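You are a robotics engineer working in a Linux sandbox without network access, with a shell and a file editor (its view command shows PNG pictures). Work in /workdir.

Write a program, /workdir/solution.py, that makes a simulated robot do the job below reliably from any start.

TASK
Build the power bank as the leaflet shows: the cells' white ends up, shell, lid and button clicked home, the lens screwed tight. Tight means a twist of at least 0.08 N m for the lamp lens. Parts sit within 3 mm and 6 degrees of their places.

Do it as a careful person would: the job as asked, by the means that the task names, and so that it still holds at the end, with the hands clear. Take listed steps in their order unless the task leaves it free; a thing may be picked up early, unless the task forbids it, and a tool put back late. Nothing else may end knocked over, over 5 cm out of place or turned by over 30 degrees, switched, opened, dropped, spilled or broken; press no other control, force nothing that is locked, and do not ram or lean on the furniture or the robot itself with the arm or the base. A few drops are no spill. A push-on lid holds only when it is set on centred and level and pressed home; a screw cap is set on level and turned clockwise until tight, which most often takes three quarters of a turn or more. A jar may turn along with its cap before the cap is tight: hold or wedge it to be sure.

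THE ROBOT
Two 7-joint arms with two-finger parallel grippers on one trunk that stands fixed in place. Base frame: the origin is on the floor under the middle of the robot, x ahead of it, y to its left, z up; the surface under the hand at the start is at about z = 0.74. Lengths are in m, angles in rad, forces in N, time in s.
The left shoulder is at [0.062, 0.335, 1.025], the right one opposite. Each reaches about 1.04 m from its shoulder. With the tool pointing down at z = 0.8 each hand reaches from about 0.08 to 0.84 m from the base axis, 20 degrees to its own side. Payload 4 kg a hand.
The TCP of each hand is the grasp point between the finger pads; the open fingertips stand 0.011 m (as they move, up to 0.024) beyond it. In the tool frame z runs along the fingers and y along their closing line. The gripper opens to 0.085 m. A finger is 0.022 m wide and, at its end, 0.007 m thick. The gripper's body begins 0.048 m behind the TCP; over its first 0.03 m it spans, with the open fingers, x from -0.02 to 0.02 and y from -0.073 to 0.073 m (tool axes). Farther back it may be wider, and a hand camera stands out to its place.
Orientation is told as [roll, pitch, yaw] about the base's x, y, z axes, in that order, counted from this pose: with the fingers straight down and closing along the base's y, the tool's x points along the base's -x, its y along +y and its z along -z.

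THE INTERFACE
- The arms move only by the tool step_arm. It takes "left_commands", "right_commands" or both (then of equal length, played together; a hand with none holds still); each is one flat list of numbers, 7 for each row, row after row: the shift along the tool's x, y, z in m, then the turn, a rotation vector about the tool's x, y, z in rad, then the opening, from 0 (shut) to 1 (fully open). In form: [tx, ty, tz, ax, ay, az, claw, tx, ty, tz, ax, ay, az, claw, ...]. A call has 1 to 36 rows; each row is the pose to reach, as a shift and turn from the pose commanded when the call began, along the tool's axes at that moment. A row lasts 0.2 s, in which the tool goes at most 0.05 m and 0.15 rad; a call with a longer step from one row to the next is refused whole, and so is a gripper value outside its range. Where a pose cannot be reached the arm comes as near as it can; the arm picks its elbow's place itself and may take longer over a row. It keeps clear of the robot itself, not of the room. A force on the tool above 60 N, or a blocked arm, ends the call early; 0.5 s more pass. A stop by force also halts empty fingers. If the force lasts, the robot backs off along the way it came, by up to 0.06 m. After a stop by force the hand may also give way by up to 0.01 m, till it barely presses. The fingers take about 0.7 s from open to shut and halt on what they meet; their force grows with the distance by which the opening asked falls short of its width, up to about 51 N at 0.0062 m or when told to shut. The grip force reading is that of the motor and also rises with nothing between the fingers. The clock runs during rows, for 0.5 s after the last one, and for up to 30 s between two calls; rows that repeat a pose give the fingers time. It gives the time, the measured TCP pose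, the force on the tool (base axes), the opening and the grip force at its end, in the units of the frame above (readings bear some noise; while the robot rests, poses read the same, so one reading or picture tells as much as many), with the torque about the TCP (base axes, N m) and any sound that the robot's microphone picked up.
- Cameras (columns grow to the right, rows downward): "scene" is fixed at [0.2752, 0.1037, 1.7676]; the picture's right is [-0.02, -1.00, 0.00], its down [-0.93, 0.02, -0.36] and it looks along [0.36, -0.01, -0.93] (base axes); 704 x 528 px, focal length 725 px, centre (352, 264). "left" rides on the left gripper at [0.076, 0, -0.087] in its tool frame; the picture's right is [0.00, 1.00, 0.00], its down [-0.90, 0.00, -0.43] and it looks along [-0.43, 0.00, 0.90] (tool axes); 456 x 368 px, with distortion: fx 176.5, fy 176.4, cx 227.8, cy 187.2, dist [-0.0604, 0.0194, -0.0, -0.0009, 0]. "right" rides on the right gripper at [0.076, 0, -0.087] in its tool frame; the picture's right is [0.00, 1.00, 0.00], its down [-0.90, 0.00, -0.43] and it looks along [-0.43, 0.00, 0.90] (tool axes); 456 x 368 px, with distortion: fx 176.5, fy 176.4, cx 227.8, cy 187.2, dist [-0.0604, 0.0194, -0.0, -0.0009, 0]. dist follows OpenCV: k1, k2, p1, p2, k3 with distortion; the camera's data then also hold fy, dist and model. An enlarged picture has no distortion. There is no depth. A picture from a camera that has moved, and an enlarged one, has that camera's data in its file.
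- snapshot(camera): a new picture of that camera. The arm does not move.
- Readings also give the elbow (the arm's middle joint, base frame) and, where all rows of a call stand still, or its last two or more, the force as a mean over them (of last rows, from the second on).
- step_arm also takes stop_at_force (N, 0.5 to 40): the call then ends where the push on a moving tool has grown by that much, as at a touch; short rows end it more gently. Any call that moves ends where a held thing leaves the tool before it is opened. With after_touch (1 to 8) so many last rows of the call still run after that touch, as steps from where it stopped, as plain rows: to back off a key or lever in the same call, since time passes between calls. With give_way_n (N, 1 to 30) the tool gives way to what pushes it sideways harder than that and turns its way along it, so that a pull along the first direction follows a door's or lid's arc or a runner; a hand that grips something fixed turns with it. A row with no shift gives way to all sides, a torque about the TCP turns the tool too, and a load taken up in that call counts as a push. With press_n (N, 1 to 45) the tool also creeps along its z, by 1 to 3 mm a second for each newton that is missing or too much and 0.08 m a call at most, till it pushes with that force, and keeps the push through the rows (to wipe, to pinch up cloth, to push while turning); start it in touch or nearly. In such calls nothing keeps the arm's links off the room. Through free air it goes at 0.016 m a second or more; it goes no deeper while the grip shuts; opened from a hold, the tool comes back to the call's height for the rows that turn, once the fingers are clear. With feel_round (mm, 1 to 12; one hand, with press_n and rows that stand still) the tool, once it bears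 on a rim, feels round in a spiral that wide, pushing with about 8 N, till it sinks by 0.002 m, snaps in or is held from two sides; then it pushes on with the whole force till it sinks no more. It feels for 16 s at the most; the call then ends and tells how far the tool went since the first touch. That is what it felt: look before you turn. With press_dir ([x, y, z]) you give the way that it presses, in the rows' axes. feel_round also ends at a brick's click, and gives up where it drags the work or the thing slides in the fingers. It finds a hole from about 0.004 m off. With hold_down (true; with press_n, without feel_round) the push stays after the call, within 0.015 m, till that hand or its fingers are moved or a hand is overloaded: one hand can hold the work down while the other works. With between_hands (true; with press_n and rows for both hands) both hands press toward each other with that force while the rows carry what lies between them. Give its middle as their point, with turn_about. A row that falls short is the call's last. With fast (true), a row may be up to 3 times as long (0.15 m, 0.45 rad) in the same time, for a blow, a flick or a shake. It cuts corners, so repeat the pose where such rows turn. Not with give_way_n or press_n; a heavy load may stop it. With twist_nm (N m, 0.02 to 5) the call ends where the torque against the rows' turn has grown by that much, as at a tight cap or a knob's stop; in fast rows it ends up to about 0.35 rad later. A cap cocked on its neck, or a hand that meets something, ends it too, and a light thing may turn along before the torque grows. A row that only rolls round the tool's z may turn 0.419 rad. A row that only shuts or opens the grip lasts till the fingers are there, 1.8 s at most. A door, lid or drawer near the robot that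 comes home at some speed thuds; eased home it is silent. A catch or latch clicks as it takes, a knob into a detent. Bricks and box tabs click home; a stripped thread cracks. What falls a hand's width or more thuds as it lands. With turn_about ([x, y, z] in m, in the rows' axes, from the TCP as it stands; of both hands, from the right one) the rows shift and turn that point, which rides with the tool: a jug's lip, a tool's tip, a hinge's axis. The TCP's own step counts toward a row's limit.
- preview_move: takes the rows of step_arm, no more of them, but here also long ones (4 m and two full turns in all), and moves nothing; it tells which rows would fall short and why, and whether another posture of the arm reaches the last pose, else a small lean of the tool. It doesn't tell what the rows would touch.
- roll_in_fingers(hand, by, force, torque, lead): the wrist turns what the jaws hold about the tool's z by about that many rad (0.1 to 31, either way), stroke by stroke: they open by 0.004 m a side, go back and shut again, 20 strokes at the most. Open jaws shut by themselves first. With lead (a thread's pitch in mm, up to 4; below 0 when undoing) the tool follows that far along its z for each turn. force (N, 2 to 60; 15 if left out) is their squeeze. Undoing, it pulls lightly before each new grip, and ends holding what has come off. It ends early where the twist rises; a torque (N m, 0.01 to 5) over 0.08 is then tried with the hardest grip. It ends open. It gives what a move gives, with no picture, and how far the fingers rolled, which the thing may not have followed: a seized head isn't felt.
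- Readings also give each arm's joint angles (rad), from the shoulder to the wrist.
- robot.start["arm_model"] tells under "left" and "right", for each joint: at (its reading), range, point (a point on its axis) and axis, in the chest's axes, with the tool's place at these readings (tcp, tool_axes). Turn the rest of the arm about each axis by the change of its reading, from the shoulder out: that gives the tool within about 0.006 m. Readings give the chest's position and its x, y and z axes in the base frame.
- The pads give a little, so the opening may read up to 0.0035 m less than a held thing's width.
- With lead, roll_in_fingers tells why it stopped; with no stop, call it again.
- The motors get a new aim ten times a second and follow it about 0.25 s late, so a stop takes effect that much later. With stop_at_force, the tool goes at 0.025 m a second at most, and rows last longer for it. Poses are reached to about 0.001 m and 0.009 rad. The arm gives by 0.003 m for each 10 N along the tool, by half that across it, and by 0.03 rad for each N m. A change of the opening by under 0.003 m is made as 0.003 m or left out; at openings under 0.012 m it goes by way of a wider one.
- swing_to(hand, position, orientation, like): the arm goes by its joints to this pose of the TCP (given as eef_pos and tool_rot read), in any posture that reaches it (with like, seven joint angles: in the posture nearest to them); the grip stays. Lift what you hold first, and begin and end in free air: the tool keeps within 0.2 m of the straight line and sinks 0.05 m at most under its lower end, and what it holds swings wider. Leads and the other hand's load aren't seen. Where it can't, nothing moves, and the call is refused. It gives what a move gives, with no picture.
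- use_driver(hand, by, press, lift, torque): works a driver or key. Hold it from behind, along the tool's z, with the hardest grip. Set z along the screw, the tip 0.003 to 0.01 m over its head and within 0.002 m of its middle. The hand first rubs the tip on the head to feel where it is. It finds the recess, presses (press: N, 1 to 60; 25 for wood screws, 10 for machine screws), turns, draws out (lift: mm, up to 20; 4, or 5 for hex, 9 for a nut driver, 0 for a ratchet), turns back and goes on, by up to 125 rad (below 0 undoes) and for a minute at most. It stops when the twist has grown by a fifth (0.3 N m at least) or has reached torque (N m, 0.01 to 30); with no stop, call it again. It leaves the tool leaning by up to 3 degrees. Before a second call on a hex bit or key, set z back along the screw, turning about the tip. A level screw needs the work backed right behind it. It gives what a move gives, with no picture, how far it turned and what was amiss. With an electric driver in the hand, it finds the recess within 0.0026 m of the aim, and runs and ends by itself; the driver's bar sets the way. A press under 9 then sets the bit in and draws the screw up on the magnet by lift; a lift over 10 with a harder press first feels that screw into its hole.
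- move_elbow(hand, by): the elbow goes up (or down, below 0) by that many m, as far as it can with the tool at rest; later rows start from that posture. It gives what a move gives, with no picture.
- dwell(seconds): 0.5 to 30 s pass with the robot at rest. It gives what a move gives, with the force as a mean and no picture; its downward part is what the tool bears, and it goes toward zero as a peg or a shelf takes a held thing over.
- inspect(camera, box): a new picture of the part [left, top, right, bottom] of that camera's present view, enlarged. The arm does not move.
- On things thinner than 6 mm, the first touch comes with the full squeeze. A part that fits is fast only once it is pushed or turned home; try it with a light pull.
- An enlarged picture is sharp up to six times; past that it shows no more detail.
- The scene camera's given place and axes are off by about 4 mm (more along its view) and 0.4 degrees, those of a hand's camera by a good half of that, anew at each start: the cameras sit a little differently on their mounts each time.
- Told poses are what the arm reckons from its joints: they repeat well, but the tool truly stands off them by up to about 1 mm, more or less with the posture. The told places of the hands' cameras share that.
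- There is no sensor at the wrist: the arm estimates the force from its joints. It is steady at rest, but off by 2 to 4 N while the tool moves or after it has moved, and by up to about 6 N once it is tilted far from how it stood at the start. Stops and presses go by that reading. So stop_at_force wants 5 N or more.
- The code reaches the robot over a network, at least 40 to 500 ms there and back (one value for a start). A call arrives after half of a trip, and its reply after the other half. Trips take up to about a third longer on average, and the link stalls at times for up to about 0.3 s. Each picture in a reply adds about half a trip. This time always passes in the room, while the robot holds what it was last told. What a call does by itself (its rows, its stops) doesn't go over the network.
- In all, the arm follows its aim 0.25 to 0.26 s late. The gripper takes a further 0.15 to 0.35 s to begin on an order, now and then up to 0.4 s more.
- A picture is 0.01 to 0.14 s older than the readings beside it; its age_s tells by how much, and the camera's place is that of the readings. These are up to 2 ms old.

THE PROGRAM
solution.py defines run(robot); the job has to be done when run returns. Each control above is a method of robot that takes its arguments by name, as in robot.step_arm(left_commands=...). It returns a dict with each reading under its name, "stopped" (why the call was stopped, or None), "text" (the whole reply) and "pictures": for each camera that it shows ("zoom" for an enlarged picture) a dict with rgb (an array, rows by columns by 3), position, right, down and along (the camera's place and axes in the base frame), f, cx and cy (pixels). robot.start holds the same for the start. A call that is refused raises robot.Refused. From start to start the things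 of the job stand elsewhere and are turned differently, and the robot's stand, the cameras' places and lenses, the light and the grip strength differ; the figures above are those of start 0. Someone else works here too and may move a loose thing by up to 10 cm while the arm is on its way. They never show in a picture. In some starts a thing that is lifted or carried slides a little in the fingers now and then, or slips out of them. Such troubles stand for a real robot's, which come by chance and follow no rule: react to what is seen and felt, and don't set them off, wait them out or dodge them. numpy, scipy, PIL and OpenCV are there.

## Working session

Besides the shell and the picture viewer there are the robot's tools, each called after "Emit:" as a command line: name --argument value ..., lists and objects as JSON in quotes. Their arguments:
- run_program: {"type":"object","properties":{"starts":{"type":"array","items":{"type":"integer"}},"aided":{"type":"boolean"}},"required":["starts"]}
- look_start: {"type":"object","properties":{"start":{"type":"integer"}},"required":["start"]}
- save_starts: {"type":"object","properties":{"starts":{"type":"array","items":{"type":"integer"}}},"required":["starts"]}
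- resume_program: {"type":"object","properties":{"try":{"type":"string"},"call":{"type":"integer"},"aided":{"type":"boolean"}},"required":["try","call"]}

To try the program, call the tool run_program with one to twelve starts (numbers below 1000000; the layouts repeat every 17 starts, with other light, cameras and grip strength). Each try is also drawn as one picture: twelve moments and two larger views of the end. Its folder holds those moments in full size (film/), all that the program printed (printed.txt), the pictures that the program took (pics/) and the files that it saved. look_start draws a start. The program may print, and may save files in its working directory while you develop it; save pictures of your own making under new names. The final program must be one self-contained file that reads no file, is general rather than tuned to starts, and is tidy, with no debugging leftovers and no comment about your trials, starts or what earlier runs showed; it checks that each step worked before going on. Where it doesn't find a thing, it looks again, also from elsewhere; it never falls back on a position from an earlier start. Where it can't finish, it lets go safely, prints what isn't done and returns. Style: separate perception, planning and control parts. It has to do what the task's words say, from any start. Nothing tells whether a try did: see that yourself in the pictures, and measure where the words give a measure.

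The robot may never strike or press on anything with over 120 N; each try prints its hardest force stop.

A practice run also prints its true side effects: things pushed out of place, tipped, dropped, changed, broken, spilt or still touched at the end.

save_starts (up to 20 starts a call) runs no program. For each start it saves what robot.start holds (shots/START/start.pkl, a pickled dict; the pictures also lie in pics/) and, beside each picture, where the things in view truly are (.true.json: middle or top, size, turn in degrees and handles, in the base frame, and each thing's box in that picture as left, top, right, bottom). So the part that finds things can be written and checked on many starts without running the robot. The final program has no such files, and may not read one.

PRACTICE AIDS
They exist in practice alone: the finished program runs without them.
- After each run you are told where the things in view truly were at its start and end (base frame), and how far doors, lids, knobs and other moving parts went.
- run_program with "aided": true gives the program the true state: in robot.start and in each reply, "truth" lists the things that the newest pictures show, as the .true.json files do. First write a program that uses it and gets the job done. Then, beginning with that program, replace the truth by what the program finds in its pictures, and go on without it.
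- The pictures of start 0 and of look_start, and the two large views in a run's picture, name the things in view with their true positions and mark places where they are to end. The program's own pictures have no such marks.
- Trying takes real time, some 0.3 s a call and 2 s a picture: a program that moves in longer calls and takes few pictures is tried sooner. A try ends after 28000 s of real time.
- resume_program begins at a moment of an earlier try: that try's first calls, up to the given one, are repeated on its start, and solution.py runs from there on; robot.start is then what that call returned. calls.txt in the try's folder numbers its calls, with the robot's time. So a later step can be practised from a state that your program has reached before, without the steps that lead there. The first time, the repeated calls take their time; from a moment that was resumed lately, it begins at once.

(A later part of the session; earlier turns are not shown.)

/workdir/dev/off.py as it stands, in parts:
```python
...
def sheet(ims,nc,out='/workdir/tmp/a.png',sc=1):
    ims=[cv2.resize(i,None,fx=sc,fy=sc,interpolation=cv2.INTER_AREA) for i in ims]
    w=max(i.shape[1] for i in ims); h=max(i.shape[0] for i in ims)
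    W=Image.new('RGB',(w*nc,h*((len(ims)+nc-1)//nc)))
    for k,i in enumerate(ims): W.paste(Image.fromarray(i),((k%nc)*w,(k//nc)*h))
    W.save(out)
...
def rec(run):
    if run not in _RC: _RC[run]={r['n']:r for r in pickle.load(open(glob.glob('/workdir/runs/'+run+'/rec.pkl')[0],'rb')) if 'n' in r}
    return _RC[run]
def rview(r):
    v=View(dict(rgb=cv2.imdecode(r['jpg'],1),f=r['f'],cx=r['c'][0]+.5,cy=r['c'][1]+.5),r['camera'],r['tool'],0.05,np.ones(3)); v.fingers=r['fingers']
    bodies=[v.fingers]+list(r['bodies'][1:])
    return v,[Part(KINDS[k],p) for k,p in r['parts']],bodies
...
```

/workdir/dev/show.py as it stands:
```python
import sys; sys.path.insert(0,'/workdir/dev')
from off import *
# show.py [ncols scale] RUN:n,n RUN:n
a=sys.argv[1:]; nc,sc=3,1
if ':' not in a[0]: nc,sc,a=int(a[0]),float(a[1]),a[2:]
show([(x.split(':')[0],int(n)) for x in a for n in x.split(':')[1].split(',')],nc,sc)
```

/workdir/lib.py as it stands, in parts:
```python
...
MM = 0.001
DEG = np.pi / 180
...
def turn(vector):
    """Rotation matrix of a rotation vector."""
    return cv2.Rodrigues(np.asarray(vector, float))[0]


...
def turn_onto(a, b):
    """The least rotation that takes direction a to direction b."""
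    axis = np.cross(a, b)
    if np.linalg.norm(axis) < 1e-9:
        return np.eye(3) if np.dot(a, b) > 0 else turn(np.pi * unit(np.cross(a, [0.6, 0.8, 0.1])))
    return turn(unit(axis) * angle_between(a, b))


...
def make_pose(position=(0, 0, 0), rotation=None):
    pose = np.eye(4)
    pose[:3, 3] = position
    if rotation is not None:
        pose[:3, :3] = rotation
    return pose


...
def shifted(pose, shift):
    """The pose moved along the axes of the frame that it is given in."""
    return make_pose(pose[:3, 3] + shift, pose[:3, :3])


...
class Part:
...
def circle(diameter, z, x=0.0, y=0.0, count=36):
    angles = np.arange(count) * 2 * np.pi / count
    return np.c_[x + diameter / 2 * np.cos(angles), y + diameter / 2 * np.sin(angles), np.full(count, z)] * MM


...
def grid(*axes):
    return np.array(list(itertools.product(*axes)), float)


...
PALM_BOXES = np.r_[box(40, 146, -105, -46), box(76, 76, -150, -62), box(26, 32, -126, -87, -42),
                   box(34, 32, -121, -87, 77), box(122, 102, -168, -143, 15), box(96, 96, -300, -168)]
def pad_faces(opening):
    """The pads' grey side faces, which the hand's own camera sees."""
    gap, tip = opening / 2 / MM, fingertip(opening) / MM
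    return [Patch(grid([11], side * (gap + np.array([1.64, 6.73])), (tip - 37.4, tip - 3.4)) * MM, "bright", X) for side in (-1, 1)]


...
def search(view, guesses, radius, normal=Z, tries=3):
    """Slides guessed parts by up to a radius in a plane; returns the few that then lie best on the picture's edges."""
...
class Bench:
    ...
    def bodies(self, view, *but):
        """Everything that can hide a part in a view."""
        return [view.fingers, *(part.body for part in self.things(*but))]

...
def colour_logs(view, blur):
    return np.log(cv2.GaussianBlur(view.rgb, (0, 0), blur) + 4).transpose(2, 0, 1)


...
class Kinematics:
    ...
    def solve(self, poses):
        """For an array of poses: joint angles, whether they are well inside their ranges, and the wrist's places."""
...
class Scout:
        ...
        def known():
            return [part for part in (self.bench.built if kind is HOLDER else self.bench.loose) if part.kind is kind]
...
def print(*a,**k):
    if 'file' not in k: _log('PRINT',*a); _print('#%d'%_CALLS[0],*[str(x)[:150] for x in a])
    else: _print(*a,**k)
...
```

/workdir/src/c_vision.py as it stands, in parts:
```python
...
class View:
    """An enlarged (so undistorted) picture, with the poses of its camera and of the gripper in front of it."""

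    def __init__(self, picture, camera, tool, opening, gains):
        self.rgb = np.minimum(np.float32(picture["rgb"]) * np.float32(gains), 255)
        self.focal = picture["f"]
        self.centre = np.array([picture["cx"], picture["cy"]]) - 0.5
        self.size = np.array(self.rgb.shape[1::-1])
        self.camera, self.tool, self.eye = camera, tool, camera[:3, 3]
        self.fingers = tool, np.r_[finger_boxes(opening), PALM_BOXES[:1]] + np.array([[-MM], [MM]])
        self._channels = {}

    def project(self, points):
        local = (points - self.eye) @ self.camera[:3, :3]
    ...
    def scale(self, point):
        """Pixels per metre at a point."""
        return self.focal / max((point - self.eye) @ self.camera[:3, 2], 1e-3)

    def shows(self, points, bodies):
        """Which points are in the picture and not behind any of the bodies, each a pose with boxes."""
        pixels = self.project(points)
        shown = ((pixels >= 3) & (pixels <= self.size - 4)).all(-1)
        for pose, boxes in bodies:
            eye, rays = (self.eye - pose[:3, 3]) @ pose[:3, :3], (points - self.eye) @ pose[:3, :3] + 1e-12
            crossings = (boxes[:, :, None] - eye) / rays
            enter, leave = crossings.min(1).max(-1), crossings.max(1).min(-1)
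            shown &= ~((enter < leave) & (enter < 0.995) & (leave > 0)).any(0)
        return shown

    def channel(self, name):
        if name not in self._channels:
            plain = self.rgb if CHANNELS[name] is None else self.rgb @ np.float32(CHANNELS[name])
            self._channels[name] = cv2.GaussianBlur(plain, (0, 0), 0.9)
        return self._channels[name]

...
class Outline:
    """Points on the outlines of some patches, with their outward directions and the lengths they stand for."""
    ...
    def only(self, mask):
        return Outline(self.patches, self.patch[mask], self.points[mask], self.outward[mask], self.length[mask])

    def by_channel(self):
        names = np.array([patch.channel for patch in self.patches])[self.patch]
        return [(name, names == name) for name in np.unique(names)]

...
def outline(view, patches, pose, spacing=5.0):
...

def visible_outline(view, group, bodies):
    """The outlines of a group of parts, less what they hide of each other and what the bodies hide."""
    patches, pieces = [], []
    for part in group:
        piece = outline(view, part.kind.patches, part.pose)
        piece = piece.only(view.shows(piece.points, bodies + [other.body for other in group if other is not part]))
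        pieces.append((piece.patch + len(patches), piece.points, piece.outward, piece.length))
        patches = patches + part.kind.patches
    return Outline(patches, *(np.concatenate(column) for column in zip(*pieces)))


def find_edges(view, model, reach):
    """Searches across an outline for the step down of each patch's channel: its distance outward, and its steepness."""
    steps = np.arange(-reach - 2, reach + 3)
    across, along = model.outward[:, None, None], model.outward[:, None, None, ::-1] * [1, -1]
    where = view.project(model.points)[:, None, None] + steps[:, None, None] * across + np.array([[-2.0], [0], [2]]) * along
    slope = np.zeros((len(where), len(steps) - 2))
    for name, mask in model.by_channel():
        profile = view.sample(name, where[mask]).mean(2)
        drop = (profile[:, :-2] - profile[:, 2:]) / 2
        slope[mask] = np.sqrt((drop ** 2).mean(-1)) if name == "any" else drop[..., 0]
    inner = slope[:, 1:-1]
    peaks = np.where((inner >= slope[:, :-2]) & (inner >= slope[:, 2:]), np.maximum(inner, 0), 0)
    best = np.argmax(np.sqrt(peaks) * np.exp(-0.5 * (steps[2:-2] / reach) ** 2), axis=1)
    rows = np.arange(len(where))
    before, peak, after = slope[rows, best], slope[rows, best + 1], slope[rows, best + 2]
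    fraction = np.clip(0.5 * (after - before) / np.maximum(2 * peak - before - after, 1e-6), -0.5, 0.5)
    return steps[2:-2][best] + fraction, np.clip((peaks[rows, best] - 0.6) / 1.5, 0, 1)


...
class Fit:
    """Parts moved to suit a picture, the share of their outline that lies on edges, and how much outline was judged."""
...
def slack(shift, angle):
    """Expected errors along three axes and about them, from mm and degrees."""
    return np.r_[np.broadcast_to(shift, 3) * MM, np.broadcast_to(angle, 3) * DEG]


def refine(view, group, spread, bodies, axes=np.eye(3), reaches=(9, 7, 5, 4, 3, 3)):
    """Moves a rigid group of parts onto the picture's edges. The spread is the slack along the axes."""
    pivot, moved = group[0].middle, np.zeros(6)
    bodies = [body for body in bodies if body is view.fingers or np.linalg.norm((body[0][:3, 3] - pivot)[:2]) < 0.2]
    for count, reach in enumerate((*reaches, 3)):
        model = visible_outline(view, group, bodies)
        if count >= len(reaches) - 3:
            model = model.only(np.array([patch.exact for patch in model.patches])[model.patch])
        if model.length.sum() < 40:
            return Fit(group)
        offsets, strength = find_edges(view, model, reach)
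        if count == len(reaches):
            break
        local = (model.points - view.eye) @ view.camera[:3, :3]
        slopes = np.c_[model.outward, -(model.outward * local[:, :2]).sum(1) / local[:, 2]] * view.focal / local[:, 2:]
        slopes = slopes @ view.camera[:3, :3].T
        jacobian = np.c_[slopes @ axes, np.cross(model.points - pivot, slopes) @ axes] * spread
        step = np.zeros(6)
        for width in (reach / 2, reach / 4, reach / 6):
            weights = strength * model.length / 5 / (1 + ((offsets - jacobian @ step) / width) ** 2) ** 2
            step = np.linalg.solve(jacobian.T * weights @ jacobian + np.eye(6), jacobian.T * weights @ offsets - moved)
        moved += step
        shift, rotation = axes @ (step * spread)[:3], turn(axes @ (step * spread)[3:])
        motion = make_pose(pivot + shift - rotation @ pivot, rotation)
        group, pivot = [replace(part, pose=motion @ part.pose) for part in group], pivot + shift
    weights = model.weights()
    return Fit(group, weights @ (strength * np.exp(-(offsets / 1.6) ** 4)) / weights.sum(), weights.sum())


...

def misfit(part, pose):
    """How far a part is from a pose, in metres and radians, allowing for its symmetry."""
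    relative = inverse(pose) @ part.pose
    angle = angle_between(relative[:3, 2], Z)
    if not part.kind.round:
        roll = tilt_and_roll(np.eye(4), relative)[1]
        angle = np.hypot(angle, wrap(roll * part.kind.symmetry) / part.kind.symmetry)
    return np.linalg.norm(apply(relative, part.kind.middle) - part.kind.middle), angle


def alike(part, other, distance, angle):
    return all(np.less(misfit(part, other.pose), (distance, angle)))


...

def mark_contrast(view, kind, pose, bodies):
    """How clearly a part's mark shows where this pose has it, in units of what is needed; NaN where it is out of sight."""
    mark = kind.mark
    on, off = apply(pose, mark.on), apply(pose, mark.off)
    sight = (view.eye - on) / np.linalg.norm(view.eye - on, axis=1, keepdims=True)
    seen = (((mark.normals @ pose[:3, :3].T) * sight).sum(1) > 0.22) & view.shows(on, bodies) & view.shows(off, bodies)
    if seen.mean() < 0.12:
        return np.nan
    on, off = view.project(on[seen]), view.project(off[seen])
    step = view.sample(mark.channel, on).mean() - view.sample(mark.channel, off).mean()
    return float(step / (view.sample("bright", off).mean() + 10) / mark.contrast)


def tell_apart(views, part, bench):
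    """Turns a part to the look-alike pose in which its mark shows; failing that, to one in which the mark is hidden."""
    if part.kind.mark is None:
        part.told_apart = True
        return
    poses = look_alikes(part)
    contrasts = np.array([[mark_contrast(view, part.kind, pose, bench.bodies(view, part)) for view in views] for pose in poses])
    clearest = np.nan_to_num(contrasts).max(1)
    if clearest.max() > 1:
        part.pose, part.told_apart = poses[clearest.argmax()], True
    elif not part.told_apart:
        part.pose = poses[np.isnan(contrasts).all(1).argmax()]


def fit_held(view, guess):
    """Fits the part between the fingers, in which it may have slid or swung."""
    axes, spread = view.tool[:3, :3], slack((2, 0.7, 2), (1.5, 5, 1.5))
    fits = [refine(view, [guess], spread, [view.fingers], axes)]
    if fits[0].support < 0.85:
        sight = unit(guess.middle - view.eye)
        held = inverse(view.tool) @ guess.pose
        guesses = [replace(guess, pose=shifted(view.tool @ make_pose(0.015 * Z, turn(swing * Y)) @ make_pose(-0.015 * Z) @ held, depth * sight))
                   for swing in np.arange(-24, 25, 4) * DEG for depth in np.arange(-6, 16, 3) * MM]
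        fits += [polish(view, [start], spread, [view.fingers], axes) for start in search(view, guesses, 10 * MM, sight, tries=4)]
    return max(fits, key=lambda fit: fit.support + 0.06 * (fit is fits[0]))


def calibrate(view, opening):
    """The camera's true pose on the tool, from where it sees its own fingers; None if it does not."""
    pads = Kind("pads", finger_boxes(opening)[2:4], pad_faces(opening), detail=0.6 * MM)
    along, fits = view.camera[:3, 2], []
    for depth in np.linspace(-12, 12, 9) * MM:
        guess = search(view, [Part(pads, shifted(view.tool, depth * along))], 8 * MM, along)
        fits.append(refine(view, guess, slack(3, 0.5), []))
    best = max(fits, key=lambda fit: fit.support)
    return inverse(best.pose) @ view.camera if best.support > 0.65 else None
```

```bash
cd /workdir
cat > tmp/sup.py <<'E'
import glob,re,collections,numpy as np
S=collections.defaultdict(list); low=[]
for f in sorted(glob.glob('runs/01[68]_*/trace.txt')):
    prev=''
    for l in open(f):
        m=re.search(r'identify <(\d+)> (\w+) .* t(\d+) s([\d.]+) (err.*)',l)
        if m:
            k=(m[2],'check' if 'LEG' in prev else 'sweep'); S[k].append(float(m[4]))
            if float(m[4])<.75 and k[1]=='check' and '18_start38' not in f: low.append((f[5:-10],m[1],m[2],m[3],m[4],m[5]))
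        if 'dwell' not in l: prev=l
for k in sorted(S): print(k,len(S[k]),np.percentile(S[k],[0,5,25,50]).round(2))
for l in low: print(*l)
E
python3 tmp/sup.py; grep -h -B1 -A1 "left the tool \[" runs/01[68]*/trace.txt | grep -v PRINT | cut -c1-110
```

```text
('board', 'check') 26 [0.81 0.85 0.9  0.96]
('board', 'sweep') 14 [0.95 0.96 0.97 0.98]
('button', 'check') 20 [0.74 0.97 1.   1.  ]
('button', 'sweep') 18 [0.71 0.8  0.92 0.96]
('cell', 'check') 149 [0.8  0.84 0.97 0.97]
('cell', 'sweep') 117 [0.52 0.72 0.96 0.97]
('cover', 'check') 27 [0.51 0.53 0.9  0.96]
('cover', 'sweep') 29 [0.51 0.52 0.62 0.88]
('holder', 'sweep') 14 [1. 1. 1. 1.]
('lens', 'check') 22 [0.56 0.56 0.83 0.86]
('lens', 'sweep') 15 [0.63 0.78 0.85 0.89]
('lid', 'check') 23 [0.84 0.86 0.9  0.93]
('lid', 'sweep') 17 [0.58 0.73 0.85 0.9 ]
('shell', 'check') 32 [0.85 0.92 0.96 1.  ]
('shell', 'sweep') 31 [0.54 0.61 0.96 0.99]
016_start11 130 button 0 0.74 err[-1.2  0.6 -0.4] tilt 90
016_start2 138 lens 0 0.71 err[0.3 0.2 0.5] tilt 0
018_start37 91 lens 1 0.56 err[-0.4  1.6  0.7] tilt 15
018_start37 93 lens 3 0.56 err[-0.2  1.3  0.3] tilt 15
018_start46 97 lens 6 0.56 err[ 0.4 -0.6 -0.2] tilt 14
```

```bash
cd /workdir && grep -h -E "identify.* (cover|shell|lid|cell) .* s0\.[56]" runs/01[68]*/trace.txt -H | grep -v start38 | sed 's/runs.//; s/.trace.txt: */ /; s/  */ /g' | cut -c1-125; for f in runs/01[568]*/trace.txt; do grep -B3 "held thing left the tool" $f | grep -E "took|feel|reply|held" | sed 's/; the commanded.*one//' | cut -c1-100; done | grep -v PRINT | head -50
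```

```text
016_start11 26 43 identify <13> cell [477.3 -72.7 749.8] t87 s0.63 err[5.3 1.3 0.8] tilt 90
016_start11 27 43 identify <14> lid [ 785.8 -248. 758.4] t8 s0.58 err[-2.2 4. 3.4] tilt 7
016_start2 181 366 identify <62> cover [508.9 314.4 749.4] t0 s0.51 err[-198.1 363.4 -5.6] tilt 0
016_start2 186 375 identify <66> cover [496.9 310.3 749.7] t0 s0.51 err[-210.1 359.3 -5.3] tilt 0
016_start2 198 399 identify <75> cover [497.5 309.4 750.2] t0 s0.54 err[-209.5 358.4 -4.8] tilt 0
016_start2 202 408 identify <78> cover [557. 286.7 753.7] t7 s0.59 err[-150. 335.7 -1.3] tilt 0
016_start6 21 33 identify <10> shell [634.9 -31.5 773.9] t90 s0.54 err[-0.1 12.5 -0.1] tilt 90
016_start8 101 193 identify <37> cell [623.2 213.3 755. ] t90 s0.56 err[ 1.2 -0.7 0. ] tilt 90
018_start41 16 20 identify <6> cell [709. 218.3 778.6] t0 s0.64 err[ 0. -0.7 0.6] tilt 0
018_start41 23 31 identify <12> cell [710.2 26.2 778.7] t0 s0.69 err[ 0.2 -0.8 0.7] tilt 0
018_start44 344 781 identify <110> cell [763.6 -0.6 755.2] t90 s0.52 err[156.6 -6.6 -27.8] tilt 0
018_start46 14 18 identify <4> cover [706. 264.7 755.7] t0 s0.55 err[-0. -0.3 0.7] tilt 0
018_start47 14 22 identify <4> cover [629.2 228.2 756.7] t0 s0.54 err[0.2 0.2 1.7] tilt 0
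018_start47 15 22 identify <5> cell [646.4 360.9 778.6] t0 s0.64 err[ 0.4 -0.1 0.6] tilt 0
  58   105   feel True l left [ 0.3  0.5 -0.2] F [-0.3  0.3 -0.3] w30.7 q [ 0.3  0.6  0.5  2.  -0.5 
  60   109     reply step_arm stopped in row 4 (left hand): the held thing left the tool []
 249   524   feel True l left [0.3 0.2 0.1] F [-0.2  0.5  1.3] w28.2 q [ 0.2  0.7  0.1  1.8 -0.1  0.
 251   528   took w16.0
 252   532     reply step_arm stopped in row 16 (left hand): the held thing left the tool []
  72   146   feel True l left [-0.8 -0.8 -0.1] F [ 1.1  0.7 -0.2] w30.0 q [ 0.3  0.7  0.2  1.7 -0.2 
  74   150   took w18.4
  75   152     reply step_arm stopped in row 4 (left hand): the held thing left the tool []
 192   454   feel True l left [0.2 0.5 0.3] F [-0.3  0.9  1.2] w30.7 q [0.6 0.9 0.2 1.8 1.  0.8 0.6]
 194   458   took w18.0
 195   461     reply step_arm stopped in row 8 (left hand): the held thing left the tool ['heard: th
 356   846   feel True l left [-0.1  0.1 -0.6] F [ 2.  -0.9 -1.1] w67.9 q [ 0.6  1.2 -0.2  0.8  0.2 
 358   851     reply step_arm stopped in row 4 (left hand): the held thing left the tool []
 110   236   feel True l left [-0.1 -0.1 -0.4] F [1.  0.1 2.3] w30.0 q [ 0.2  0.8 -0.1  1.3  0.1  1.
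 112   240   took w18.4
 113   242     reply step_arm stopped in row 5 (left hand): the held thing left the tool []
 190   371   feel True r left [ 0.   0.1 -0.1] F [1.7 0.1 0.5] w60.9 q [ 0.8  1.2  0.1  0.8 -0.1  1.
 193   376   took w48.9
 194   378     reply step_arm stopped in row 8 (right hand): the held thing left the tool ['heard: t
 105   223   feel True l left [-0.9  0.1  0.3] F [ 0.9 -0.7  0.7] w30.7 q [ 0.7  0.7  0.2  1.5 -0.2 
 107   227     reply step_arm stopped in row 5 (left hand): the held thing left the tool []
 156   346   feel True l left [-0.   0.1 -0.3] F [1.8 0.8 0.7] w30.7 q [ 0.4  0.8  0.2  1.3 -0.2  1.
 158   350   took w17.9
 159   352     reply step_arm stopped in row 4 (left hand): the held thing left the tool []
 424   980   feel True l left [ 0.4 -0.1 -0.4] F [0.7 0.3 0.7] w67.8 q [ 0.5  0.8  0.4  1.6 -0.4  0.
 426   984     reply step_arm stopped in row 5 (left hand): the held thing left the tool []
 224   434   feel True l left [-0.4 -0.1  0.5] F [-0.2  0.5 -1.9] w60.8 q [ 0.2  0.9  0.1  1.3 -0.1 
 226   437   took w48.8
 227   439     reply step_arm stopped in row 5 (left hand): the held thing left the tool []
 368   775   feel True r left [0.2 0.9 0.5] F [-0.8  0.8  1.9] w26.5 q [ 0.4  0.6  0.1  2.  -0.1  0.
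 370   778   took w14.0
 371   780     reply step_arm stopped in row 7 (right hand): the held thing left the tool ['heard: t
```

```bash
cd /workdir && python3 dev/show.py 4 0.85 016_start5:83,90,91 018_start37:91,93 016_start2:138 016_start11:130
```

```text
(no output)
```

View /workdir/tmp/a.png

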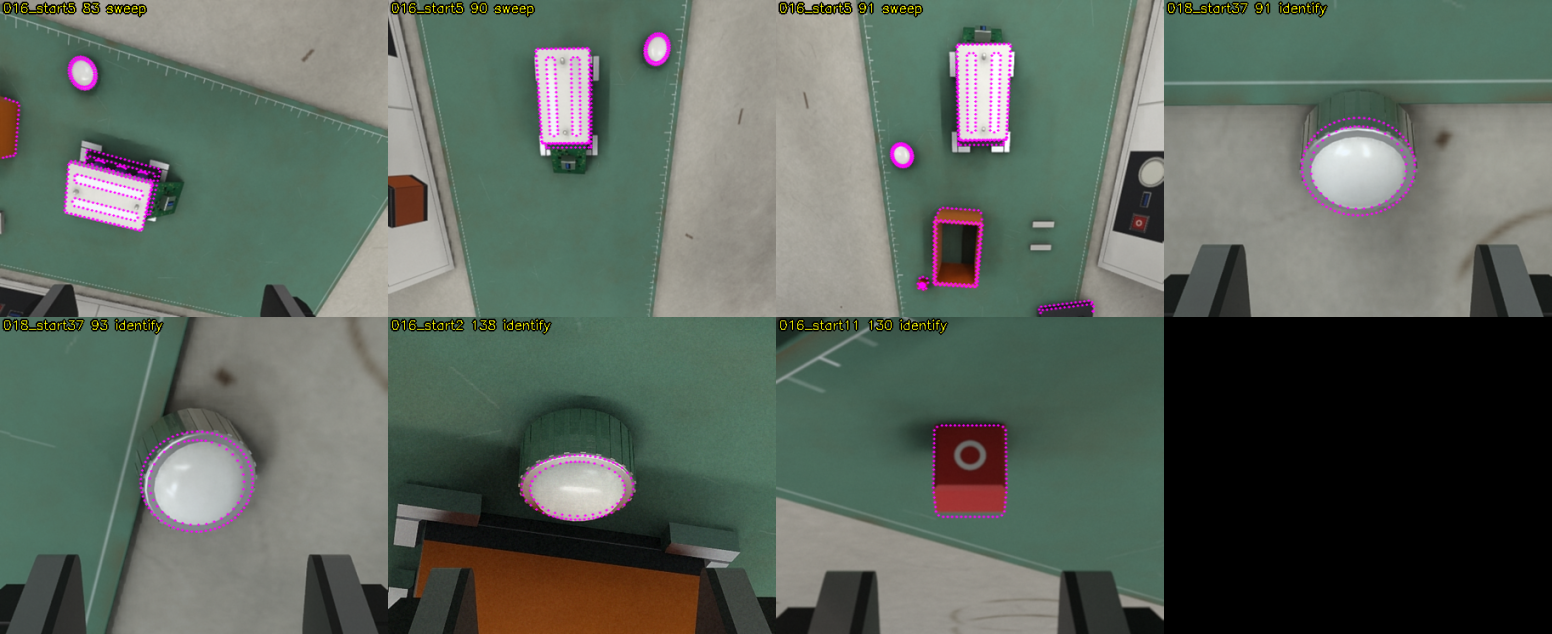

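```bash
cd /workdir && cp -r src tmp/src_018 && python3 - <<'E'
import re
p='src/c_vision.py'; s=open(p).read()
def rep(a,b,cnt=1):
    global s
    assert s.count(a)>=1,a
    s=s.replace(a,b) if cnt==0 else s.replace(a,b,cnt)
rep('''    """An enlarged (so undistorted) picture, with the poses of its camera and of the gripper in front of it."""
''','''    """An enlarged (so undistorted) picture, the poses of its camera and tool, and the known parts that may be in the way."""
''')
rep('''        self._channels = {}

    def project''','''        self.parts, self._channels = [], {}

    def project''')
rep('''    def shows(self, points, bodies):
        """Which points are in the picture and not behind any of the bodies, each a pose with boxes."""
        pixels = self.project(points)
        shown = ((pixels >= 3) & (pixels <= self.size - 4)).all(-1)
        for pose, boxes in bodies:
''','''    def shows(self, points, more_parts=()):
        """Which points are in the picture, and behind neither the fingers nor a part."""
        pixels = self.project(points)
        shown = ((pixels >= 3) & (pixels <= self.size - 4)).all(-1)
        for pose, boxes in (self.fingers, *(part.body for part in (*self.parts, *more_parts))):
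''')
a=s.index('def visible_outline'); b=s.index('def find_edges')
s=s[:a]+'''def visible_outline(view, group):
    """The outlines of a group of parts, less what is hidden of them."""
    patches, pieces = [], []
    for part in group:
        piece = outline(view, part.kind.patches, part.pose)
        piece = piece.only(view.shows(piece.points, [other for other in group if other is not part]))
        pieces.append((piece.patch + len(patches), piece.points, piece.outward, piece.length))
        patches = patches + part.kind.patches
    return Outline(patches, *(np.concatenate(column) for column in zip(*pieces)))


'''+s[b:]
a=s.index('def refine('); b=s.index('def misfit')
s=s[:a]+'''def compare(view, group, reach, exact):
    """For points on a group's outline: how far off the picture's edge is, its strength, the point's length and weight,
    and how fast the point moves outward as the group shifts and as it turns about the middle of its first part."""
    model = visible_outline(view, group)
    model = model.only(np.array([patch.exact or not exact for patch in model.patches])[model.patch])
    local = (model.points - view.eye) @ view.camera[:3, :3]
    slopes = np.c_[model.outward, -(model.outward * local[:, :2]).sum(1) / local[:, 2]] * view.focal / local[:, 2:]
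    slopes = slopes @ view.camera[:3, :3].T
    return *find_edges(view, model, reach), model.length, model.weights(), slopes, np.cross(model.points - group[0].middle, slopes)


def refine(views, group, spread, axes=np.eye(3), reaches=(9, 7, 5, 4, 3, 3)):
    """Moves a rigid group of parts onto the pictures' edges. The spread is the slack along the axes."""
    moved = np.zeros(6)
    for count, reach in enumerate((*reaches, 3)):
        columns = zip(*(compare(view, group, reach, exact=count >= len(reaches) - 3) for view in views))
        offsets, strength, length, shares, by_shift, by_turn = map(np.concatenate, columns)
        if length.sum() < 40:
            return Fit(group)
        if count == len(reaches):
            return Fit(group, shares @ (strength * np.exp(-(offsets / 1.6) ** 4)) / shares.sum(), shares.sum())
        jacobian, step = np.c_[by_shift @ axes, by_turn @ axes] * spread, np.zeros(6)
        for width in (reach / 2, reach / 4, reach / 6):
            weights = strength * length / 5 / (1 + ((offsets - jacobian @ step) / width) ** 2) ** 2
            step = np.linalg.solve(jacobian.T * weights @ jacobian + np.eye(6), jacobian.T * weights @ offsets - moved)
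        moved += step
        shift, rotation = axes @ (step * spread)[:3], turn(axes @ (step * spread)[3:])
        motion = make_pose(group[0].middle + shift - rotation @ group[0].middle, rotation)
        group = [replace(part, pose=motion @ part.pose) for part in group]


def polish(view, group, spread, axes=np.eye(3)):
    """Refines a group and, where it then fits poorly, tries again from round about: it may have caught on wrong edges."""
    fit = refine([view], group, spread, axes)
    if fit.support > 0.8:
        return fit
    starts = [[replace(part, pose=shifted(part.pose, view.camera[:3, :3] @ aside)) for part in fit.parts]
              for aside in circle(3, 0, count=6)]
    others = [refine([view], start, spread, axes, reaches=(3, 3, 3)) for start in starts]
    best = max(others, key=lambda other: other.support)
    return best if best.support > fit.support + 0.08 else fit


class EdgeMaps:
    """A shrunk picture's edge strength for each channel and each of 16 directions, less the edges of known parts."""

    def __init__(self, view, point, radius, grain):
        self.view, self.shrink, self._maps = view, max(1.0, grain * view.scale(point)), {}
        self.margin = int(radius * view.scale(point) / self.shrink) + 2
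        self.known = outline(view, [], np.eye(4))
        for part in view.parts:
            piece = outline(view, part.kind.patches, part.pose, self.shrink)
            piece = piece.only(view.shows(view.eye + 0.9 * (piece.points - view.eye)))
            self.known.points, self.known.outward = np.r_[self.known.points, piece.points], np.r_[self.known.outward, piece.outward]

    def cells(self, model):
        """The direction, row and column of each point of an outline."""
        pixels = np.round((self.view.project(model.points) + 0.5) / self.shrink - 0.5).astype(int)
        return np.round(np.arctan2(model.outward[:, 1], model.outward[:, 0]) * 8 / np.pi).astype(int) % 16, *pixels.T[::-1]

    def windows(self, name):
        if name not in self._maps:
            small = cv2.resize(self.view.channel(name), None, fx=1 / self.shrink, fy=1 / self.shrink, interpolation=cv2.INTER_AREA)
            down, right = np.gradient(cv2.GaussianBlur(small, (0, 0), 0.8).reshape(*small.shape[:2], -1), axis=(0, 1))
            angles = np.arange(16)[:, None, None, None] * np.pi / 8
            drops = -(np.cos(angles) * right + np.sin(angles) * down)
            drops = np.sqrt((drops ** 2).mean(-1)) if name == "any" else drops[..., 0]
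            strength = (drops - 0.7 * np.abs(np.roll(drops, 4, 0))) / (np.hypot(drops, np.roll(drops, 4, 0)) + 3)
            padded = np.pad(np.float32(strength.clip(-0.3, 1)), [(0, 0), *[(2 * self.margin, 2 * self.margin)] * 2])
            self._maps[name] = np.lib.stride_tricks.sliding_window_view(padded, [2 * self.margin + 1] * 2, axis=(1, 2))
        return self._maps[name]

    def scores(self, part, shifts):
        """How much of a part's outline lies on edges after each of the shifts, and how much outline there is."""
        model = outline(self.view, part.kind.patches, part.pose, 3 * self.shrink)
        scores, weights = np.zeros([2 * self.margin + 1] * 2), np.float32(model.weights())
        directions, rows, columns = self.cells(model)
        rows, columns = rows + self.margin, columns + self.margin
        for name, mask in model.by_channel():
            windows = self.windows(name)
            mask = mask & (rows >= 0) & (columns >= 0) & (rows < windows.shape[1]) & (columns < windows.shape[2])
            scores += np.tensordot(weights[mask], windows[directions[mask], rows[mask], columns[mask]], 1)
        moves = (self.view.project(part.middle + shifts) - self.view.project(part.middle)) / self.shrink
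        moves = np.round(moves).astype(int).clip(-self.margin, self.margin) + self.margin
        return scores[moves[:, 1], moves[:, 0]], weights.sum()


def search(views, guesses, radius, grain, normal=Z, depths=(0,), tries=3):
    """Slides guessed parts by up to a radius in a plane, and by depths off it; returns those that then suit the pictures best."""
    steps = np.linspace(-radius, radius, 2 * int(radius / grain) + 3)
    shifts = grid(steps, steps, depths) @ turn_onto(Z, normal).T
    maps = [EdgeMaps(view, guesses[0].middle, 1.2 * radius + np.abs(depths).max() / 2, grain) for view in views]
    ranked = []
    for guess in guesses:
        scores, extent = map(sum, zip(*(edges.scores(guess, shifts) for edges in maps)))
        ranked.append((scores.max() / max(extent, 1e-6), replace(guess, pose=shifted(guess.pose, shifts[scores.argmax()]))))
    best = []
    for _, guess in sorted(ranked, key=lambda entry: -entry[0]):
        if len(best) < tries and not any(alike(guess, other, 4 * MM, 20 * DEG) for other in best):
            best.append(guess)
    return best


'''+s[b:]
rep('def mark_contrast(view, kind, pose, bodies):','def mark_contrast(view, kind, pose):')
rep('view.shows(on, bodies) & view.shows(off, bodies)','view.shows(on) & view.shows(off)')
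rep('def tell_apart(views, part, bench):','def tell_apart(views, part):')
rep('mark_contrast(view, part.kind, pose, bench.bodies(view, part))','mark_contrast(view, part.kind, pose)')
rep('refine(view, [guess], spread, [view.fingers], axes)','refine([view], [guess], spread, axes)')
rep('''        fits += [polish(view, [start], spread, [view.fingers], axes) for start in search(view, guesses, 10 * MM, sight, tries=4)]''',
'''        starts = search([view], guesses, 10 * MM, guess.kind.grain, sight, tries=4)
        fits += [polish(view, [start], spread, axes) for start in starts]''')
rep('''pad_faces(opening), detail=0.6 * MM)
''','''pad_faces(opening))
    view.fingers = view.tool, PALM_BOXES[:1]
''')
rep('''search(view, [Part(pads, shifted(view.tool, depth * along))], 8 * MM, along)
        fits.append(refine(view, guess, slack(3, 0.5), []))''','''search([view], [Part(pads, shifted(view.tool, depth * along))], 8 * MM, 0.6 * MM, along)
        fits.append(refine([view], guess, slack(3, 0.5)))''')
open(p,'w').write(s)
E
python3 - <<'E'
import sys; sys.path.insert(0,'/workdir/dev')
from off import *
for run,n in (('016_start5',83),('016_start5',90),('018_start37',91),('016_start2',138)):
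    r=rec(run)[n]; v,p,b=rview(r); red,green,blue=colour_logs(v,1.2)
    print(run,n,'g-r pct',np.percentile(green-red,[50,90,99,99.5,99.8,100]))
r=rec('016_start5')[83]; v,p,b=rview(r)
ims=[]
for run,n in (('016_start5',83),('016_start5',90),('016_start5',91),('016_start2',138)):
    v,p,b=rview(rec(run)[n]); red,green,blue=colour_logs(v,1.0); ims.append(cv2.applyColorMap(np.uint8(np.clip((green-red)*255,0,255)),cv2.COLORMAP_JET)[...,::-1])
sheet(ims,4,sc=.7)
E
```

```text
#0 016_start5 83 g-r pct [0.29 0.34 0.35 0.6  0.83 1.06]
#0 016_start5 90 g-r pct [0.25 0.34 0.35 0.63 0.88 1.07]
#0 018_start37 91 g-r pct [0.01 0.35 0.37 0.37 0.38 0.38]
#0 016_start2 138 g-r pct [0.29 0.35 0.47 0.48 0.5  0.54]
```

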